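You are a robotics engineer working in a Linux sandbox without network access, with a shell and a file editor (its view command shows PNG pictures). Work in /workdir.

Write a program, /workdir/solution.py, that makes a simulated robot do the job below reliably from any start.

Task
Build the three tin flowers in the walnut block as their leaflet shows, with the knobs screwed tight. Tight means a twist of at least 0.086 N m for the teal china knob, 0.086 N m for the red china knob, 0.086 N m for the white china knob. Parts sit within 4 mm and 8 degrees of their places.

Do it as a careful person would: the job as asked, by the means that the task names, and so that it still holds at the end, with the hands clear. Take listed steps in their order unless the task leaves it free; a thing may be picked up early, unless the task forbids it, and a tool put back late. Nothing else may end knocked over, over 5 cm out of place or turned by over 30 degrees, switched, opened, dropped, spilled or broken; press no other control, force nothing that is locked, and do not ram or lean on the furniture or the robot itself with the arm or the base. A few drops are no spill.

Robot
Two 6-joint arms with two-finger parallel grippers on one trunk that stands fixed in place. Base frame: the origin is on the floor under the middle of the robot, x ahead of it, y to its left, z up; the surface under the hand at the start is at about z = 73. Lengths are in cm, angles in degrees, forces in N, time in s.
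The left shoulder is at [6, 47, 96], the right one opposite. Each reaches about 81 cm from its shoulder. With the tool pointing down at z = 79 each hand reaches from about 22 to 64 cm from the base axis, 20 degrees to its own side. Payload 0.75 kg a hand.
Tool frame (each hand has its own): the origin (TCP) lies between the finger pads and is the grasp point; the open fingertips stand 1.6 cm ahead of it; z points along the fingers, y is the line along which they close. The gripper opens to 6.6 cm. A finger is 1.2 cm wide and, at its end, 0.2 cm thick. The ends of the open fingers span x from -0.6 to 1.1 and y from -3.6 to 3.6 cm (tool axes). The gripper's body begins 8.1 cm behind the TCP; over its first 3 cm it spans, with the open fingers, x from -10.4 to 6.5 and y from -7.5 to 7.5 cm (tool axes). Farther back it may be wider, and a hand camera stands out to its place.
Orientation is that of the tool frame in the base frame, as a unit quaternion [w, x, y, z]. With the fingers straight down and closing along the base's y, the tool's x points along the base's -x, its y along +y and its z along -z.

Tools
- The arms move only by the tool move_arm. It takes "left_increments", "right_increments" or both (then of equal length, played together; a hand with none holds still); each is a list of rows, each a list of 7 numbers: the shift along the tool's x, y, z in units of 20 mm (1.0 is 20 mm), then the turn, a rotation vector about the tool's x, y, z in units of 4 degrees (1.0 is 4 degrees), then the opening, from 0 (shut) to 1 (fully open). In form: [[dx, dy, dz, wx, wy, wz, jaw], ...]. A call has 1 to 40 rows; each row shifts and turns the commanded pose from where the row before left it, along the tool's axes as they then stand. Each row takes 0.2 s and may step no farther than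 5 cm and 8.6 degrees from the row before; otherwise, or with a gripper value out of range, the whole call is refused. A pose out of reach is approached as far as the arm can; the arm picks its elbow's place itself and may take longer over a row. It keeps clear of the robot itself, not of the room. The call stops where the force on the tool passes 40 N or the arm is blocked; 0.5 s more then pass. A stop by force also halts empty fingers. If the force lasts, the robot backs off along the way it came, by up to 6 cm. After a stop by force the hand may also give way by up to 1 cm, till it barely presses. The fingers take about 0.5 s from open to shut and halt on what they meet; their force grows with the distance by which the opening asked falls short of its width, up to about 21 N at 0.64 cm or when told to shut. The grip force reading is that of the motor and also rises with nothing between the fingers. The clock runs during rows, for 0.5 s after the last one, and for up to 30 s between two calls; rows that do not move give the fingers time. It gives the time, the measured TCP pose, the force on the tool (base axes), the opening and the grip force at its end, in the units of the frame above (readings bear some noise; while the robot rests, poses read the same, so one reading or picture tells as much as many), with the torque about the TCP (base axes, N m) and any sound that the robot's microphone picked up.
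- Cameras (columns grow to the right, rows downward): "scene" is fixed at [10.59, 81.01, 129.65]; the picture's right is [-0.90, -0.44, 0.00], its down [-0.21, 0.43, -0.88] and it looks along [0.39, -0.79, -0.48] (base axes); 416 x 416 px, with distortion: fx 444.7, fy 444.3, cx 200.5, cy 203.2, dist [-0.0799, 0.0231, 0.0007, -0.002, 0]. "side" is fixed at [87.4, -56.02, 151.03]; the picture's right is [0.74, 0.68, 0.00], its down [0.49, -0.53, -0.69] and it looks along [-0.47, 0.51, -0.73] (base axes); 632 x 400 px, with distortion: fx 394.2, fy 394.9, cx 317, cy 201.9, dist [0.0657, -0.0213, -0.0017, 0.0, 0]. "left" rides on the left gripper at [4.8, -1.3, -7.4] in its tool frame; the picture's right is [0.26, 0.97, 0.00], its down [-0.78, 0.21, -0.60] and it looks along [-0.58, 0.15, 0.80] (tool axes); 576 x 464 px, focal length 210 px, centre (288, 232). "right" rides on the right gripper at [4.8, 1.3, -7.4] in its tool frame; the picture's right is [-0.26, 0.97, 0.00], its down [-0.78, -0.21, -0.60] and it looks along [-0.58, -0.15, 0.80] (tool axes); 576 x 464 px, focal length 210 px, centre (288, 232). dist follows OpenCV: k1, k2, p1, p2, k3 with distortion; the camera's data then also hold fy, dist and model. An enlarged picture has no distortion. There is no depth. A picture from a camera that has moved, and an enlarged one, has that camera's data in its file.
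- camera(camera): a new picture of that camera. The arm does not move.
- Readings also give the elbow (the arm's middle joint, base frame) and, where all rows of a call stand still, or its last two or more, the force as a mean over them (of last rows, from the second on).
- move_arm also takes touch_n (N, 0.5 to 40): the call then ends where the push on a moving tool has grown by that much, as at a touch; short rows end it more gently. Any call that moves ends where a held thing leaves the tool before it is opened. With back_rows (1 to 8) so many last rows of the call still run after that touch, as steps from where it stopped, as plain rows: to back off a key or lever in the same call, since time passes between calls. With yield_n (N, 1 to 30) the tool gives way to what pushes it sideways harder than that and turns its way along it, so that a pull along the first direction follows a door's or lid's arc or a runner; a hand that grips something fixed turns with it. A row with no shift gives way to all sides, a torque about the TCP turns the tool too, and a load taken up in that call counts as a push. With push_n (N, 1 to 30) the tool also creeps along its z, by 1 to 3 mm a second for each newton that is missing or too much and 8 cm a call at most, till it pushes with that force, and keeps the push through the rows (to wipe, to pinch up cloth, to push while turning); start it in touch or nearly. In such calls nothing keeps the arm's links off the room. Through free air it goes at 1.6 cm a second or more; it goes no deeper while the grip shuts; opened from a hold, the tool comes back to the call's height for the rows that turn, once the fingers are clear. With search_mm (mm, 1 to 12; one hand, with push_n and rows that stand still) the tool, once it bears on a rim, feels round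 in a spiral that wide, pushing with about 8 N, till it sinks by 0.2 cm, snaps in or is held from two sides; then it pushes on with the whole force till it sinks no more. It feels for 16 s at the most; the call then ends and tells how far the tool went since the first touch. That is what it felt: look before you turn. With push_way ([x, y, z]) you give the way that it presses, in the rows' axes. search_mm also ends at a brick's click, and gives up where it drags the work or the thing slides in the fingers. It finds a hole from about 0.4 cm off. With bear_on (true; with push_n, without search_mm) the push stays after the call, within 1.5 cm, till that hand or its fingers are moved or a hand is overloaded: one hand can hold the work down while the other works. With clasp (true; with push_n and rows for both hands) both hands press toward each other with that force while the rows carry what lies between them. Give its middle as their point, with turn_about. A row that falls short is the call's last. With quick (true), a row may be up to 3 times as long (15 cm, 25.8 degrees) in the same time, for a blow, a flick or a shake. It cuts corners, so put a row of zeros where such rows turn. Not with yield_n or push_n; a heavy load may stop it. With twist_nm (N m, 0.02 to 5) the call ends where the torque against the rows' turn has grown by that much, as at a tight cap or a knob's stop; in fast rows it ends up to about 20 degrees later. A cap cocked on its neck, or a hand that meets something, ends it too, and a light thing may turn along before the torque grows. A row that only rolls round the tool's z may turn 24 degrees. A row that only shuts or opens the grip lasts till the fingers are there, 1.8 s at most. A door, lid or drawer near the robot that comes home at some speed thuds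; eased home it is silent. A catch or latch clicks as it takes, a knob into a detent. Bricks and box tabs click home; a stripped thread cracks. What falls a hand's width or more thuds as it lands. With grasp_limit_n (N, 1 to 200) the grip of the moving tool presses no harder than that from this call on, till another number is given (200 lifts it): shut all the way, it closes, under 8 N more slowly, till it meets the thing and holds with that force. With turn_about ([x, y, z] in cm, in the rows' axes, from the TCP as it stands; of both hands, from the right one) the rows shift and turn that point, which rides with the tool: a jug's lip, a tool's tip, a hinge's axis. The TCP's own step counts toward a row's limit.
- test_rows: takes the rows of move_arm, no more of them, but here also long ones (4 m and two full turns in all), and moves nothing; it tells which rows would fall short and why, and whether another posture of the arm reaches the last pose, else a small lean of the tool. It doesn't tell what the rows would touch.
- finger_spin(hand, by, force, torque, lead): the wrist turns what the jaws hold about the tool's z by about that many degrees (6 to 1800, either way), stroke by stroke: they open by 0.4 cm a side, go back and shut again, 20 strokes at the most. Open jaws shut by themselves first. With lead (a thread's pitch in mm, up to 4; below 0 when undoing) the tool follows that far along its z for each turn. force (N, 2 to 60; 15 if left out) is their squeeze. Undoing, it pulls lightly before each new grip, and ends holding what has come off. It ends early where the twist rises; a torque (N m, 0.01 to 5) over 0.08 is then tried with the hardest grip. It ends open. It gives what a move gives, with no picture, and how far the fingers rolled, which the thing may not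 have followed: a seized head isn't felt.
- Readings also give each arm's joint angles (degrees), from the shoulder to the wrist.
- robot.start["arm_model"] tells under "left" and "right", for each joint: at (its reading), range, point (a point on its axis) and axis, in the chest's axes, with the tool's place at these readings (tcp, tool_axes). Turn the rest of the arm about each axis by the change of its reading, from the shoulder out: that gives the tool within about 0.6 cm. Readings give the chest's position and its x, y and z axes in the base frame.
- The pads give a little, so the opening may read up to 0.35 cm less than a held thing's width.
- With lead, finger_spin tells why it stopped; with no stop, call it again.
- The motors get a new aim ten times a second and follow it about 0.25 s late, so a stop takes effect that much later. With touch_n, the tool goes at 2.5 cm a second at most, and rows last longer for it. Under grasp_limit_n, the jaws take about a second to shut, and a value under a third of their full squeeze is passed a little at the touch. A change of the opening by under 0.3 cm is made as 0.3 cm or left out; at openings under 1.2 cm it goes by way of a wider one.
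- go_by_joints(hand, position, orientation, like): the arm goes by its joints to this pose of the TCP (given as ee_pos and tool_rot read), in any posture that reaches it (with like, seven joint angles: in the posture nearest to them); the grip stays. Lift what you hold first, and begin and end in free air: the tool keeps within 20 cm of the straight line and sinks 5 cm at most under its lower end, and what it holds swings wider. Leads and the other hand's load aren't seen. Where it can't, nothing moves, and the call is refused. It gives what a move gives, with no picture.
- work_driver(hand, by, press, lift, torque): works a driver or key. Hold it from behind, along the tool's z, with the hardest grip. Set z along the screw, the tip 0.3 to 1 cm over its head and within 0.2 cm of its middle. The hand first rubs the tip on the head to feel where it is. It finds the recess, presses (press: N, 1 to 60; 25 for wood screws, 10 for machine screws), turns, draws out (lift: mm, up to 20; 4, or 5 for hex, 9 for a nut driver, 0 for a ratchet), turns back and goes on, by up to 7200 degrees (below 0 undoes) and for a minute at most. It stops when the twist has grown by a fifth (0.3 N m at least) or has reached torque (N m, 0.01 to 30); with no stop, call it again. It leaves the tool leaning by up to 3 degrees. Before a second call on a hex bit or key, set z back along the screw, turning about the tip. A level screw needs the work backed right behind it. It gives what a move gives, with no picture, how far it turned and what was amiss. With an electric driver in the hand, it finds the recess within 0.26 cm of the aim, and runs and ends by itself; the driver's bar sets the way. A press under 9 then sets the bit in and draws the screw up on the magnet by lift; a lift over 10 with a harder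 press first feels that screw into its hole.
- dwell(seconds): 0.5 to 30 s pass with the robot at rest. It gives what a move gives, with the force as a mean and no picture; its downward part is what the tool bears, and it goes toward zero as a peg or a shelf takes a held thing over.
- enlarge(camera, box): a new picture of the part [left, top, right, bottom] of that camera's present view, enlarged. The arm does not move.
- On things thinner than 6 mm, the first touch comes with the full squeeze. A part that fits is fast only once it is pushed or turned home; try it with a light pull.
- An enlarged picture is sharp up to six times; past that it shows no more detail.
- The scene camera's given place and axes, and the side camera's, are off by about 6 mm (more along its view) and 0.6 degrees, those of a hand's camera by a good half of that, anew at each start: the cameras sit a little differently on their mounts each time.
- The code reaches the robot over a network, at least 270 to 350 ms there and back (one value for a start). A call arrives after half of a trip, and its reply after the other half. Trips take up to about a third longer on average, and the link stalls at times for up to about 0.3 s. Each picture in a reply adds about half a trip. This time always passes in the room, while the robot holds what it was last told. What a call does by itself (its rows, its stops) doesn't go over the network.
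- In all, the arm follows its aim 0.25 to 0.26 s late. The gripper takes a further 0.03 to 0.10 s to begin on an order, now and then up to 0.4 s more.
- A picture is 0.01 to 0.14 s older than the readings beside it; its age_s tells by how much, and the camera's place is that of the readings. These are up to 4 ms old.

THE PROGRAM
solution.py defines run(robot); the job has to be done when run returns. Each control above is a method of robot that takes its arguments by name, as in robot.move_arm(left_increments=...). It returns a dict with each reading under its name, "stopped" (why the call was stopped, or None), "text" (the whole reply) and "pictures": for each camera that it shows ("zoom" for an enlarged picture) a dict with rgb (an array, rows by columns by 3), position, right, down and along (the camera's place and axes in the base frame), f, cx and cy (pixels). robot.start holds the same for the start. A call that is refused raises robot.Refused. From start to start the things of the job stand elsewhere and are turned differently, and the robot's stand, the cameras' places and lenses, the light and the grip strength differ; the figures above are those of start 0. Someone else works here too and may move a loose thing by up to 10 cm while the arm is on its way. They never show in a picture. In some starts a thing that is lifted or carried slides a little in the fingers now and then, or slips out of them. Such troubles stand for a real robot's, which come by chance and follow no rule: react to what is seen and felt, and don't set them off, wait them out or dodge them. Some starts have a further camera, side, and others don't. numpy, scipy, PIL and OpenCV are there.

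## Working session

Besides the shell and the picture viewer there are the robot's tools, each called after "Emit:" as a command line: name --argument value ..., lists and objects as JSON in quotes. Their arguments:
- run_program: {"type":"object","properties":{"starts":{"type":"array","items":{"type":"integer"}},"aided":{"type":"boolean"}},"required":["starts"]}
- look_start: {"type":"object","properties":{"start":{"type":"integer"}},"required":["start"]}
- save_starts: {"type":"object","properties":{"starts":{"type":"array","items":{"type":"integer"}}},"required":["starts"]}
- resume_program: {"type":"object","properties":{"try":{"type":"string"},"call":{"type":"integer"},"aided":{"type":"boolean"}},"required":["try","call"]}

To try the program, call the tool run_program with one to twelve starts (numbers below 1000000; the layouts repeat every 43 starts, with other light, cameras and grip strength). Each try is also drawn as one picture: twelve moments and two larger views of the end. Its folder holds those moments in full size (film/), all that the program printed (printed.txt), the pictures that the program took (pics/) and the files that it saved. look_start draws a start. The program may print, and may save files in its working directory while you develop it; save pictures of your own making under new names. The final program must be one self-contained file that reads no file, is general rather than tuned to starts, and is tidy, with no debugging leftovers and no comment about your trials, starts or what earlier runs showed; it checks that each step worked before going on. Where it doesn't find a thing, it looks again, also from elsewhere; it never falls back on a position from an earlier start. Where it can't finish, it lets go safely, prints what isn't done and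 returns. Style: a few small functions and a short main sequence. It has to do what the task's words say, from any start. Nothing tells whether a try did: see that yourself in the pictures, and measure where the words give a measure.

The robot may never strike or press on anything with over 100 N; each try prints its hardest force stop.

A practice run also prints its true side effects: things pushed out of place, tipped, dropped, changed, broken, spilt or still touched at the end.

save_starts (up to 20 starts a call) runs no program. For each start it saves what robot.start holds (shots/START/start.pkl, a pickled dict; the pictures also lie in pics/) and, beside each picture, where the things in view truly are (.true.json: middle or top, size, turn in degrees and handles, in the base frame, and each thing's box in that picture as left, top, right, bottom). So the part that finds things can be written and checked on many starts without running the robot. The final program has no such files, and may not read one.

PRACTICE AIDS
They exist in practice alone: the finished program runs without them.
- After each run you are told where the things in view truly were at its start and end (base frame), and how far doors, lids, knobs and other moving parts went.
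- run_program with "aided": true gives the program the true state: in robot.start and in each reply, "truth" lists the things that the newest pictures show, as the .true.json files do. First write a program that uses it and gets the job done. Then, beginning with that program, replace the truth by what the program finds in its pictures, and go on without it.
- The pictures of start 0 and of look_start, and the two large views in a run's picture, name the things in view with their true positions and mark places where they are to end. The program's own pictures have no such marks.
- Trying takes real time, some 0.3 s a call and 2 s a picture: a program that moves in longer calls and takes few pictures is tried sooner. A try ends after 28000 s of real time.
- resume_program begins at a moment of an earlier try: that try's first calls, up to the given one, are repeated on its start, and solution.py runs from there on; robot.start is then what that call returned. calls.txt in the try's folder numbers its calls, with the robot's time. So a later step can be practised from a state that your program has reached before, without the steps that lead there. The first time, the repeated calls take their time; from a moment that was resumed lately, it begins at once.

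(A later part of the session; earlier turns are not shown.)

View /workdir/tmp/m.png

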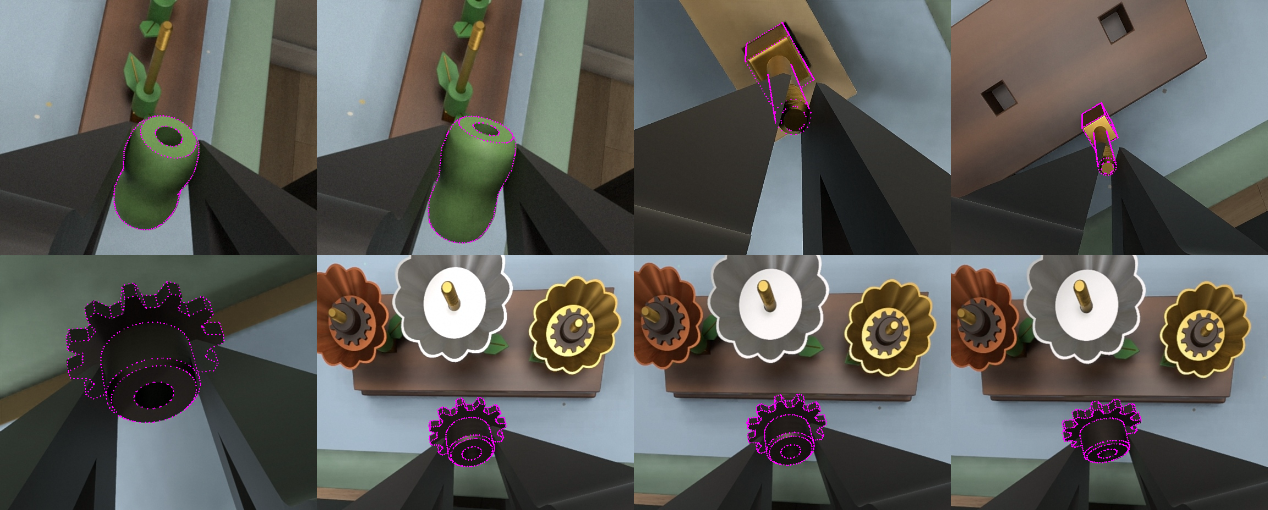

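```bash
cd /workdir; wc -l src/*.py; cat src/a_base.py src/b_arm.py
```

```text
   92 src/a_base.py
  129 src/b_arm.py
  174 src/c_shapes.py
  125 src/d_view.py
   80 src/e_calib.py
   65 src/f_fit.py
  188 src/g_find.py
  174 src/h_plan.py
  218 src/i_survey.py
  351 src/k_skills.py
   42 src/l_screw.py
   38 src/m_main.py
 1676 total
from functools import cached_property, lru_cache

import cv2
import numpy as np
from scipy import ndimage
from scipy.spatial import cKDTree
from scipy.spatial.transform import Rotation

UP = np.array([0.0, 0.0, 1.0])


class Trouble(Exception):
    """A step did not work out."""


# ---------------------------------------------------------------- geometry (cm, degrees, 4 x 4 poses)

def turn(vector):
    """Rotation matrix of a rotation vector."""
    return cv2.Rodrigues(np.radians(np.asarray(vector, float)))[0]


def turn_of(matrix):
    return Rotation.from_matrix(matrix).as_rotvec(degrees=True)


def euler(axes, *angles):
    """Rotation matrices of turns about these axes, one after the other."""
    angles = np.stack(np.broadcast_arrays(*angles), -1)
    matrices = Rotation.from_euler(axes, angles.reshape(-1, len(axes)), degrees=True).as_matrix()
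    return matrices.reshape(angles.shape[:-1] + (3, 3))


def yawed(angle):
    return euler("Z", angle)


def pointing(heading, lean=0.0):
    """Tool orientation: fingers down, then leant toward the heading, with the camera behind them."""
    return euler("ZY", heading, 180 - np.asarray(lean))


def frame(position=(0, 0, 0), rotation=np.eye(3)):
    pose = np.zeros(np.broadcast_shapes(np.shape(position)[:-1], np.shape(rotation)[:-2]) + (4, 4))
    pose[..., :3, :3], pose[..., :3, 3], pose[..., 3, 3] = rotation, position, 1
    return pose


inverse = np.linalg.inv


def apply(pose, points):
    """Points given in a pose's frame (or, as a list, in each of many poses' frames), as seen from outside it."""
    moved = np.asarray(points) @ np.swapaxes(pose[..., :3, :3], -1, -2)
    return moved + (pose[..., None, :3, 3] if np.ndim(points) > 1 else pose[..., :3, 3])


def shifted(pose, shift):
    return frame(pose[..., :3, 3] + shift, pose[..., :3, :3])


def grid(*axes):
    return np.stack(np.meshgrid(*axes, indexing="ij"), -1)


def heading_of(vector):
    return np.degrees(np.arctan2(vector[..., 1], vector[..., 0]))


def tilt_of(pose):
    """Angle between a pose's z axis and the upward direction."""
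    return np.degrees(np.arccos(np.clip(pose[..., 2, 2], -1, 1)))


def wrap(angle, period=360.0):
    return (angle + period / 2) % period - period / 2


def length(vector):
    return np.linalg.norm(vector, axis=-1)


def unit(vector):
    return vector / (length(vector)[..., None] + 1e-12)


def between(start, end, step=3.0, angle=6.0):
    """Evenly spaced poses after start, up to end."""
    shift, twist = end[:3, 3] - start[:3, 3], turn_of(start[:3, :3].T @ end[:3, :3])
    count = int(max(length(shift) / step, length(twist) / angle)) + 1
    return np.array([frame(start[:3, 3] + shift * s, start[:3, :3] @ turn(twist * s))
                     for s in np.arange(1, count + 1) / count])


# ---------------------------------------------------------------- arms

class Arm:
    """An arm's kinematics, the errors of its readings, and moves that allow for sag and friction."""

    FRICTION = np.array([0.14, 1.05, 0.42, 0.13, 0.17, 0.13])  # how far a joint trails its aim
    LIMITS = np.array([[-150, -95, 33, -120, 18, -168], [150, 67, 160, 120, 121, 168]])
    TOOL = turn([0, 90, 0])

    def __init__(self, robot, side):
        self.robot, self.side, self.sign = robot, side, 1 if side == "left" else -1
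        model = robot.start["arm_model"][side]
        points = np.array([model["point"][k] for k in (1, 3, 5)] + [model["tcp"]]) + robot.start["chest position"]
        links = np.diff(points, axis=0)
        self.shoulder, (self.upper, self.fore, self.hand) = points[0], length(links)
        self.crank = model["at"][3] - np.degrees(np.arccos(unit(links[0]) @ unit(links[1])))
        self.offsets, self.base, self.mount = np.zeros(6), np.eye(4), np.eye(4)  # found by calibration
        self.jaw, self.parked, self.mishaps = 1.0, False, []  # mishaps: tool poses at which a step went wrong
        self.part, self.load = None, None  # what it holds, and that part's pose in the tool frame
        self.read(robot.start)
        self.aim = self.joints + self.sag(self.joints)

    def elbow(self, joints):
        waist, upper = np.radians(joints[..., 0]), np.radians(joints[..., 1] + self.crank)
        way = np.stack([np.cos(waist) * np.sin(upper), np.sin(waist) * np.sin(upper), np.cos(upper)], -1)
        return self.shoulder + self.upper * way

    @staticmethod
    def forearm(joints):
        return euler("ZY", joints[..., 0], joints[..., 1] + joints[..., 2] - 90)

    def forward(self, joints):
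        forearm = self.forearm(joints)
        tool = forearm @ euler("XYX", *np.moveaxis(joints, -1, 0)[3:]) @ self.TOOL
        return frame(self.elbow(joints) + self.fore * forearm[..., 0] + self.hand * tool[..., 2], tool)

    def backward(self, pose):
        wrist = pose[..., :3, 3] - self.hand * pose[..., :3, 2] - self.shoulder
        cosine = (length(wrist) ** 2 - self.upper ** 2 - self.fore ** 2) / (2 * self.upper * self.fore)
        bend = np.arccos(np.clip(cosine, -1, 1))
        upper = (np.arctan2(length(wrist[..., :2]), wrist[..., 2])
                 - np.arctan2(self.fore * np.sin(bend), self.upper + self.fore * np.cos(bend)))
        joints = np.stack([heading_of(wrist), np.degrees(upper) - self.crank, np.degrees(bend) + self.crank], -1)
        hand = np.swapaxes(self.forearm(joints), -1, -2) @ pose[..., :3, :3] @ self.TOOL.T
        wrist = (np.arctan2(hand[..., 1, 0], -hand[..., 2, 0]), np.arccos(np.clip(hand[..., 0, 0], -1, 1)),
                 np.arctan2(hand[..., 0, 1], hand[..., 0, 2]))
        return np.concatenate([joints, np.degrees(np.stack(wrist, -1))], -1)

    def tool(self, joints):
        """The tool's true pose at these joint readings."""
        return self.base @ self.forward(joints + self.offsets)

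    def solve(self, pose):
        """The joint readings at which the tool truly has this pose."""
        return self.backward(inverse(self.base) @ pose) - self.offsets

    def slack(self, joints):
        """Degrees left to the nearest joint limit."""
        return np.minimum(joints - self.LIMITS[0], self.LIMITS[1] - joints).min(-1)

    def sag(self, joints):
        reach = length(self.forward(joints)[..., :2, 3] - self.shoulder[:2])
        return np.multiply.outer(reach - 5, [0, -0.035, 0, 0, 0, 0]) + [0, 0, -0.3, 0, 0, 0]

    def read(self, reply):
        self.reply = reply
        rotation = Rotation.from_quat(np.roll(reply[self.side + "_tool_rot"], -1)).as_matrix()
        self.joints = self.backward(frame(reply[self.side + "_ee_pos"], rotation))
        self.width = reply[self.side + "_grip_width"]

    @property
    def pose(self):
        return self.tool(self.joints)

    def sweep(self, start, end):
        """Joint readings evenly spaced after start, up to end."""
        poses = self.forward(np.linspace(start, end, 9))
        turns = turn_of(np.swapaxes(poses[:-1, :3, :3], 1, 2) @ poses[1:, :3, :3])
        count = int(8 * max(length(np.diff(poses[:, :3, 3], axis=0)).max() / 3.5, length(turns).max() / 7)) + 1
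        return np.linspace(start, end, count + 1)[1:]

    def send(self, aims, **options):
        """Command these joint aims, as steps of the tool from the last aim."""
        rows, last = [], self.forward(self.aim)
        for target in self.forward(np.array(aims)):
            for pose in between(last, target, 4.9, 8.4):
                step, last = inverse(last) @ pose, pose
                rows.append([*step[:3, 3] / 2, *turn_of(step[:3, :3]) / 4, self.jaw])
        self.aim = np.array(aims[-1])
        for first in range(0, len(rows), 40):
            batch = np.array(rows[first:first + 40]).tolist()
            self.read(self.robot.move_arm(**{self.side + "_increments": batch}, **options))
            if self.reply["stopped"]:
                self.aim = self.joints + self.sag(self.joints)
                if "twist_nm" in options and "torque grew" in self.reply["stopped"]:
                    return
                raise Trouble(self.reply["stopped"])

    def follow(self, path, free=True):
        """Go through these joint readings, each joint aimed ahead by its friction. Free: it is to touch nothing."""
        way, last, aims = np.zeros(6), self.joints.copy(), []
        for joints, sag in zip(path, self.sag(path)):
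            moving = np.abs(joints - last) > 0.05
            way[moving], last[moving] = np.sign(joints - last)[moving], joints[moving]
            aims.append(joints + sag + way * self.FRICTION)
        self.send(aims + [aims[-1]] * 2 + [aims[-1] - way * self.FRICTION])
        if free:
            miss = path[-1] - self.joints
            self.aim -= miss - np.clip(miss, -0.3, 0.3) * np.where(way, 0.6, 1)

    def line(self, pose, step=3.0, free=True):
        self.follow(self.solve(between(self.pose, pose, step)), free)

    def settle(self, pose, point=(0, 0, 0), within=0.06, tries=4):
        """Correct until a point that rides with the tool lies within so much of its place, sideways."""
        for _ in range(tries):
            miss = apply(self.pose, point) - apply(pose, point)
            if length(miss[:2]) < within and abs(miss[2]) < 0.2:
                return
            self.line(pose)
        if length(apply(self.pose, point) - apply(pose, point)) > 0.8:
            raise Trouble("the hand does not get to its place")

    def grip(self, opening, *onward, **options):
        """Set the jaws to an opening, then go on to these joint aims, if any."""
        self.jaw = float(np.clip(opening / 6.6, 0, 1))
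        self.send([self.aim, self.aim, *onward], **options)
```

```bash
cd /workdir; cat src/c_shapes.py src/d_view.py src/f_fit.py
```

```text
# ---------------------------------------------------------------- what the things look like

MAT_LEVEL = 74.2  # over the floor; once the arms are calibrated, all places count from the middle of the mat's top
TABLE_Z = -1.2
MAT_SIDES = np.array([16.45, 37.0, 16.45, 37.0])  # from the mat's middle: ahead, left, back, right
TABLE_SIDES = np.array([60.6, 49.4, 21.4, 69.5])
TABLE_HUE = np.array([-0.205, -0.04])  # hues are counted from the mat's

# Paints: the direction (degrees) and distance of their hue from the mat's, and their log brightness against it.
PAINTS = dict(green=((188, 225), (0.31, 9), (-9, 9)), brass=((145, 172), (0.48, 9), (-9, 9)),
              copper=((112, 143), (0.58, 9), (-9, 9)), walnut=((108, 143), (0.25, 0.75), (-9, -0.3)),
              dark=((90, 178), (0.05, 0.35), (-9, -0.5)), silver=((112, 152), (0.1, 0.2), (-1, 9)),
              white=((112, 155), (0.1, 0.28), (-0.35, 9)), teal=((235, 275), (0.22, 9), (-9, 9)),
              red=((75, 112), (0.5, 9), (-9, 9)), any=((-1, 361), (-1, 9), (-9, 9)))
GLARE = -0.11, 0.11, 0.4

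UPRIGHT, TIPPED, LYING, UPTURNED = (0, 0), (8, 55), (65, 115), (180, 180)  # ranges of tilt

# Sections of the gripper in the tool frame: z, then from and to in x and in y (a finger's from its opening).
FINGER = np.array([(-8.5, -2.1, 2.1, 0.9, 2.5), (-6.2, -2.7, 2.6, 0.9, 2.5), (-5.3, -2.95, 2.9, 0.85, 2.55),
                   (-3.7, -2.35, 1.85, 0.62, 2.4), (1.67, -0.27, 0.8, -0.03, 0.13)])


def lathe(profile, angles=np.arange(0, 360, 15), waves=0.0):
    """Rings of a turned piece. A profile row holds radius, height and how deep the waves cut in."""
    radius, height, depth = np.array([(*row, 0)[:3] for row in profile], float).T[:, :, None]
    radius, angles = np.maximum(radius - depth * waves, 1e-3), np.radians(angles)
    return np.stack(np.broadcast_arrays(radius * np.cos(angles), radius * np.sin(angles), height), -1)


def slab(profile, middle=(0, 0, 0)):
    """Rings of a piece with square corners. A profile row holds half length, half width and height."""
    return np.array([[(x, y, z), (-x, y, z), (-x, -y, z), (x, -y, z)] for x, y, z in profile]) + middle


def box(x, y, bottom, top, middle=(0, 0, 0)):
    return slab([(1e-3, 1e-3, bottom), (x, y, bottom), (x, y, top), (1e-3, 1e-3, top)], middle)


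def share_out(sizes, each):
    """One sample for so much of the summed sizes: the item that it falls in, and how far along that."""
    ends = np.cumsum(sizes)
    marks = np.arange(each / 2, sizes.sum(), each)
    items = np.searchsorted(ends, marks)
    return items, ((ends[items] - marks) / sizes[items])[:, None]


def spread_out(points, count, spacing=1.0):
    """So many of these points, each as far as can be from those before."""
    chosen, distances = [], np.full(len(points), np.inf)
    for _ in range(count):
        chosen.append(points[distances.argmax()])
        distances = np.minimum(distances, length(points - chosen[-1]) / spacing)
    return np.array(chosen)


class Shape:
    """A solid made of stacks of rings, with points along its edges and over its skin."""

    def __init__(self, *pieces, spacing=0.07, grain=0.3, crease=0.85, rests=(UPRIGHT,), fold=12):
        self.rests, self.fold = rests, fold  # the tilts at which it lies still; its symmetry about z
        faces, normals, edges = [], [], []
        for rings in pieces:
            ahead = np.roll(rings, -1, 1)
            normal = unit(np.cross(ahead[1:] - rings[:-1], rings[1:] - ahead[:-1]))
            faces.append(np.stack([rings[:-1], ahead[:-1], ahead[1:], rings[1:]], 2).reshape(-1, 4, 3))
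            normals.append(normal.reshape(-1, 3))
            edges += [np.stack(group, 2).reshape(-1, 4, 3) for group in (
                (rings[1:-1], ahead[1:-1], normal[:-1], normal[1:]),
                (rings[:-1], rings[1:], normal, np.roll(normal, 1, 1)))]
        self.faces, self.normals, edges = (np.concatenate(group) for group in (faces, normals, edges))
        items, shares = share_out(length(edges[:, 1] - edges[:, 0]), spacing)
        start, end, self.sides = edges[items, 0], edges[items, 1], edges[items, 2:]
        self.points, self.tangents = start + shares * (end - start), unit(end - start)
        self.sharp = np.sum(self.sides[:, 0] * self.sides[:, 1], 1) < crease
        a, b, c, d = np.swapaxes(self.faces, 0, 1)
        items, u = share_out(length(np.cross(c - a, d - b)) / 2, grain ** 2)
        v = np.arange(len(u))[:, None] * 0.618 % 1
        self.skin = (a[items] * u + b[items] * (1 - u)) * v + (d[items] * u + c[items] * (1 - u)) * (1 - v)
        self.corners = spread_out(np.r_[self.faces[:, 0], self.skin], 130)
        self.height = self.faces[..., 2].max()
        self.middle = UP * self.height / 2
        self.radius = length(self.skin - self.middle).max()

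    def hides(self, eye, points):
        """Which of these points the solid hides from an eye."""
        depths = np.sum((self.faces[:, 0] - eye) * self.normals, 1)
        corners, normals, rays = self.faces[depths < 0] - eye, self.normals[depths < 0], points - eye
        walls = np.cross(corners, np.roll(corners, -1, 1))
        hidden = (rays - 0.12 * unit(rays)) @ normals.T < depths[depths < 0]
        for wall in np.swapaxes(walls, 0, 1):
            hidden &= rays @ wall.T <= 0
        return hidden.any(1)

    def edges(self, eye):
        """Points on the outline and on the creases that an eye sees, and the directions of these lines."""
        facing = np.sum(self.sides * (eye - self.points)[:, None], 2) > 0
        seen = np.flatnonzero((facing[:, 0] != facing[:, 1]) | (facing[:, 0] & self.sharp))
        seen = seen[~self.hides(eye, self.points[seen])]
        return self.points[seen], self.tangents[seen]


def make_finger(side):
    rings = np.array([[(x1, y1, z), (x0, y1, z), (x0, y0, z), (x1, y0, z)] for z, x0, x1, y0, y1 in FINGER])
    return Shape((rings * [1, side, 1])[:, ::side], grain=0.12)


def fingers_at(tool, width):
    return [(finger, tool @ frame([0, side * width / 2, 0])) for finger, side in zip(FINGERS, (1, -1))]


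def tube(profile, **waves):
    """A turned piece with a bore for the stem."""
    top = profile[-1][1]
    return lathe([(0.335, 0.07), (0.41, 0), *profile, (0.335, top), (0.335, 0.07)], **waves)


def make_sleeve():
    outline = np.array([(0.72, -0.2), (1.5, -0.75), (2.28, -0.68), (3.13, 0), (2.28, 0.68), (1.5, 0.75), (0.72, 0.2)])
    rings = [np.c_[(outline - [2, 0]) * size + [2, 0], np.full(7, side)]
             for size, side in ((1e-3, -1), (1, -1), (1, 1), (1e-3, 1))]
    leaf = np.array(rings) @ [[1, 0, 0.52], [0, 1, 0], [-0.04, 0, 0.075]] + [0, 0, 0.06]
    return Shape(tube([(0.8, 0), (0.8, 2.13), (0.72, 2.2)]), leaf, leaf * [-1, -1, 1], rests=(UPRIGHT, TIPPED, LYING, UPTURNED), fold=2)


def make_spindle(height):
    beads = [(0.895 - 0.055 * np.cos(z * 2 * np.pi / 1.6), z) for z in np.linspace(0.4, height - 0.4, round(height / 0.4) - 1)]
    return Shape(tube([(0.7, 0), (0.82, 0.14), *beads, (0.82, height - 0.14), (0.7, height)]), rests=(UPRIGHT, LYING))


def make_tin():
    angles = np.arange(0, 360, 5)
    profile = [(1.65, 0), (2.88, 1.3, 0.29), (2.78, 1.33, 0.29), (1.6, 0.2)]
    return Shape(tube(profile, angles=angles, waves=1 - np.abs(np.cos(np.radians(angles * 6)))), rests=(UPRIGHT, TIPPED, UPTURNED))


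def make_pinion():
    angles = np.add.outer(np.arange(0, 360, 30), [-9.6, -4, 4, 9.6]).ravel()
    profile = [(1.39, 0, 0.28), (1.39, 0.3, 0.28), (0.8, 0.3), (0.8, 1.12), (0.72, 1.2)]
    return Shape(tube(profile, angles=angles, waves=np.tile([1, 0, 0, 1], 12)), rests=(UPRIGHT, TIPPED, (115, 150), UPTURNED))


def make_knob():
    angles = np.arange(0, 360, 9)
    profile = [(0, 1.2), (0.335, 1.2), (0.335, 0), (0.7, 0), (0.7, 0.38), (1.22, 0.72, 0.08), (1.31, 1.0, 0.09),
               (1.31, 1.68, 0.09), (1.05, 2.0, 0.05), (0.4, 2.18), (0, 2.2)]
    return Shape(lathe(profile, angles, np.sin(np.radians(angles * 5)) ** 2), crease=0.55, rests=(UPRIGHT, TIPPED, LYING, UPTURNED), fold=10)


def make_stem(height):
    return Shape(box(0.59, 0.59, 0, 3.2), lathe([(0.295, 3.2), (0.295, height - 0.1), (0.2, height), (0, height)]),
                 rests=(UPRIGHT, LYING), fold=4)


def make_block():
    body = slab([(1e-3, 1e-3, 0), (11.2, 4.2, 0), (11.2, 4.2, 1.47), (10.8, 3.8, 1.58), (10.8, 3.8, 3.78),
                 (1e-3, 1e-3, 3.8)])
    holes = [slab([(0.72, 0.72, 3.8), (0.67, 0.67, 3.8), (0.63, 0.63, 3.6)], (x, 0, 0)) for x in (-7.2, 0, 7.2)]
    return Shape(body, *holes, grain=0.6, fold=2)


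BLOCK = make_block()
FINGERS = make_finger(1), make_finger(-1)
SLEEVE, TIN, PINION, KNOB = make_sleeve(), make_tin(), make_pinion(), make_knob()
SHORT_SPINDLE, LONG_SPINDLE = make_spindle(3.2), make_spindle(6.4)
SHORT_STEM, MIDDLE_STEM, TALL_STEM = make_stem(7.8), make_stem(11.05), make_stem(14.3)
FIXTURES = Shape(box(1.4, 8.5, 0, 1.6, (12, 24.5, 0)), *(box(1.6, 1.6, 0, 0.8, (3, y, 0)) for y in (20, 29)), grain=0.4)
LEAFLET = Shape(np.concatenate([slab([(1e-3, 1e-3, 0), (11, 21, 0)], (11, 0, 0)), slab([(0.2, 21, 26.5)], (15, 0, 0))]),
                grain=0.8)
MAT_RIM = Shape(slab([(*MAT_SIDES[:2], -0.6), (*MAT_SIDES[:2], 0)]))
GRIPPER = Shape(box(3.35, 7.6, -11, -8.1, (0.15, 0, 0)), box(3.75, 2.2, -14, -9.2, (-6.95, 0, 0)),
                box(1.5, 2.7, -9.5, -6.4, (5, 0, 0)), box(4, 4, -23, -11), grain=0.5)


# ---------------------------------------------------------------- pictures

def colour_of(rgb):
    """The hue, as log ratios of blue and of red to green (alike in light and shade), and the log brightness."""
    return np.log(np.maximum(rgb, 0) + 4) @ np.float32([[0, 1, 0], [-1, -1, 1], [1, 0, 0]])


def is_mat(colour):
    return (length(colour[..., :2]) < 0.07) & (colour[..., 2] > -1.1)


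def is_table(colour):
    return (length(colour[..., :2] - TABLE_HUE) < 0.09) & (colour[..., 2] > -1.2)


@lru_cache(8)
def tones_of(view):
    return cv2.GaussianBlur(np.log(view.rgb.astype(np.float32) + 25), (0, 0), 0.9)


def mat_colour(pictures):
    """The mat is the bluest large thing in sight; its colour gives a camera's cast and brightness."""
    rgb = np.concatenate([cv2.resize(picture, None, fx=0.25, fy=0.25, interpolation=cv2.INTER_AREA).reshape(-1, 3)
                          for picture in pictures]).astype(float)
    colours = colour_of(rgb[rgb.min(1) > 80])
    blueness = colours[:, 0] - colours[:, 1]
    centre = np.median(colours[blueness > np.percentile(blueness, 92)], 0)
    for _ in range(5):
        centre = np.median(colours[length((colours - centre)[:, :2]) < 0.04], 0)
    return centre.astype(np.float32)


class View:
    """A picture from a hand camera, with the state of the arm when it was taken."""

    def __init__(self, arm, picture):
        self.arm, self.joints, self.width, self.rgb = arm, arm.joints, arm.width, picture["rgb"]
        self.focal, self.centre = picture["f"], np.array([picture["cx"], picture["cy"]]) - 0.5
        self.size = np.array(self.rgb.shape[1::-1])
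        axes = Rotation.from_matrix(np.transpose([picture[name] for name in ("right", "down", "along")])).as_matrix()
        self.in_tool = inverse(arm.forward(arm.joints)) @ frame(picture["position"], axes)
        self.place()

    def place(self):
        """Work out the true poses with the arm's present calibration, and mask the fingers."""
        self.tool = self.arm.tool(self.joints)
        self.pose = self.tool @ self.in_tool @ self.arm.mount
        self.fingers = cv2.dilate(self.cover(fingers_at(self.tool, self.width)), np.ones((9, 9)))

    def project(self, points):
        local = (points - self.pose[:3, 3]) @ self.pose[:3, :3]
        return local[..., :2] / np.maximum(local[..., 2:], 0.5) * self.focal + self.centre

    def cover(self, solids):
        """Mask of the pixels that these solids cover."""
        mask = np.zeros(self.rgb.shape[:2], np.uint8)
        for shape, pose in solids:
            for corners in np.clip(self.project(apply(pose, shape.faces)), -3e4, 3e4):
                cv2.fillConvexPoly(mask, (corners * 16).astype(np.int32), 1, shift=4)
        return mask

    def takes_in(self, pixels):
        return np.all((pixels > 1) & (pixels < self.size - 2), -1)

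    def shows(self, pixels):
        return self.takes_in(pixels) & (sample(self.fingers, pixels, cv2.INTER_NEAREST) == 0)

    @cached_property
    def paints(self):
        """For each pixel one bit a paint that it may show, and a last bit for the bare mat or table."""
        colour = colour_of(cv2.GaussianBlur(self.rgb.astype(np.float32), (0, 0), 0.7)) - self.arm.cast
        colour[self.rgb.min(2) > 232] = GLARE
        polar = heading_of(colour) % 360, length(colour[..., :2]), colour[..., 2]
        masks = [np.all([(low < value) & (value < high) for value, (low, high) in zip(polar, ranges)], 0)
                 for ranges in PAINTS.values()]
        bare = [length(colour[..., :2] - TABLE_HUE * share) < 0.06 for share in (0, 0.35, 0.7, 1.05)]
        masks.append(np.any(bare, 0) & (colour[..., 2] > -0.9))
        return sum(mask.astype(np.uint16) << bit for bit, mask in enumerate(masks))

    def votes(self, paint):
        """A picture that is 1 for this paint, -1 for bare ground, a little under 0 for other things."""
        mine, bare = (self.paints >> bit & 1 > 0 for bit in (list(PAINTS).index(paint), len(PAINTS)))
        return np.where(bare, -1, np.where(mine, 1, -0.3)).astype(np.float32) * (self.fingers == 0)


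def snap(arm):
    arm.full = View(arm, arm.robot.camera(camera=arm.side)["pictures"][arm.side])
    return arm.full


def zoom(arm, points, margin=1.0):
    """An enlarged picture that takes in these points and so many cm around them."""
    whole = arm.full
    local = apply(inverse(arm.pose @ whole.in_tool @ arm.mount), points)
    depths = np.maximum(local[:, 2:], 2)
    low, high = (pick((local[:, :2] + shift) / depths, 0) * whole.focal + whole.centre
                 for pick, shift in ((np.min, -margin), (np.max, margin)))
    half = whole.size / 2 * np.clip(np.max((high - low) / whole.size), 1 / 6, 0.9)
    middle = np.clip((low + high) / 2, half, whole.size - half)
    box = [int(edge) for edge in np.r_[middle - half, middle + half].round()]
    return View(arm, arm.robot.enlarge(camera=arm.side, box=box)["pictures"]["zoom"])


def sample(image, pixels, how=cv2.INTER_LINEAR):
    if not pixels.size:
        return np.zeros(pixels.shape[:-1] + image.shape[2:], image.dtype)
    grid = np.clip(pixels, -9, 3e4).astype(np.float32).reshape(len(pixels), -1, 2)
    values = cv2.remap(image, grid, None, how, borderMode=cv2.BORDER_REPLICATE)
    return values.reshape(pixels.shape[:-1] + image.shape[2:])


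def refine(residuals, values, prior, spread, noise, rounds=3):
    """Robust least squares, with each value held near its prior by its spread."""
    values = np.array(values, float)
    for _ in range(rounds):
        errors = residuals(values) / noise
        slopes = np.array([(residuals(values + step) / noise - errors) * 1e3 for step in np.diag(spread) * 1e-3])
        start, change = (values - prior) / spread, np.zeros(len(values))
        for _ in range(4):
            weighted = slopes / (1 + (errors + change @ slopes) ** 2 / 4)
            change = -np.linalg.solve(weighted @ slopes.T + np.eye(len(values)), weighted @ errors + start)
        values += change * spread
    return values


# ---------------------------------------------------------------- fitting a shape to the edges in pictures

CHANCE = np.random.default_rng(0).standard_normal((500, 6)) * np.linspace(0, 1.6, 500)[:, None]


def edges_near(view, shape, pose, reach, others):
    """A shape's edge points, their cross directions, and how far along these, and how clearly, the picture has edges."""
    eye = view.pose[:3, 3]
    points, tangents = shape.edges(apply(inverse(pose), eye))
    points, tangents = apply(pose, points), tangents @ pose[:3, :3].T
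    pixel = max((apply(pose, shape.middle) - eye) @ view.pose[:3, 2], 3) / view.focal
    across = np.cross(tangents, unit(points - eye))
    sizes = length(across) * view.takes_in(view.project(points))
    keep = share_out(sizes, max(sizes.sum() / 250, pixel * 30, 1))[0]
    for other, place in fingers_at(view.tool, view.width - 0.1) + list(others):
        keep = keep[~other.hides(apply(inverse(place), eye), apply(inverse(place), points[keep]))]
    points, across = points[keep], unit(across[keep])
    steps = np.arange(-int(reach / pixel) - 6, int(reach / pixel) + 7)
    pixels = view.project(points)
    way = (view.project(points + across * pixel) - pixels)[:, None]
    lines, aside = pixels[:, None] + way * steps[:, None], way[..., ::-1] * [1, -1]
    left, middle, right = (sample(tones_of(view), lines + aside * side) for side in (-1.5, 0, 1.5))
    slope = length(np.gradient(left + middle + right, axis=1)) / 3
    before, after = np.roll(slope, 1, 1), np.roll(slope, -1, 1)
    clear = slope ** 2 / (slope ** 2 + length(right - left) ** 2 / 4 + 0.015 ** 2)
    clear *= (slope > before) & (slope >= after) & view.takes_in(lines) & (np.abs(steps) < steps[-1] - 1)
    places = (steps + 0.5 * (before - after) / np.minimum(before - 2 * slope + after, -1e-6)) * pixel
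    best = np.argsort(np.abs(steps) * 0.3 / steps[-1] - clear, 1)[:, :6]
    return (points, across, np.take_along_axis(places, best, 1), np.take_along_axis(clear, best, 1),
            np.full(len(points), 0.02 + 0.7 * pixel))


def fit(shape, pose, views, spread, axes=None, others=()):
    """Move a pose till the shape's edges lie on those in the views; gives it, and the share of edges that were found.

    Spread is how far off it may be: along, then about, the given axes (else those of the base, at its middle)."""
    axes, spread = frame(apply(pose, shape.middle)) if axes is None else axes, np.array(spread, float)
    total, fitted = np.zeros(6), pose
    reach = 2.5 * (spread[:3].max() + np.radians(spread[3:].max()) * shape.height / 2) + 0.1
    for scale in (1, 0.5, 0.2, 0, 0):
        points, across, places, clear, noise = (np.concatenate(group) for group in zip(
            *(edges_near(view, shape, fitted, max(reach * scale, 0.15), others) for view in views)))
        if len(points) < 12:
            return pose, 0.0
        turning = np.radians(np.cross(points - axes[:3, 3], across))
        slopes = np.hstack([across @ axes[:3, :3], turning @ axes[:3, :3]]) * spread
        blur = noise + 0.25 * scale * length(slopes)

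        def agreement(changes, width):
            misses = (places - (changes @ slopes.T)[..., None]).astype(np.float32)
            return clear / (1 + (misses / width[:, None]) ** 2) ** 2

        trials = CHANCE * scale if scale else CHANCE[:1]
        scores = agreement(trials, blur * 1.5).max(2).mean(1) - 0.002 * np.sum((trials + total) ** 2, 1)
        change = trials[scores.argmax()]
        for width in np.linspace(blur * 1.5, (blur + noise) * 0.75, 8):
            shares = agreement(change, width) ** 2
            weighted = slopes.T * shares.max(1) ** 0.5 / (2 * width) ** 2
            aims = np.sum(shares * places, 1) / (shares.sum(1) + 1e-9)
            change = np.linalg.solve(weighted @ slopes + np.eye(6), weighted @ aims - total)
        total += change
        fitted = axes @ frame(total[:3] * spread[:3], turn(total[3:] * spread[3:])) @ inverse(axes) @ pose
    return fitted, agreement(change, noise * 2).max(1).mean()
```

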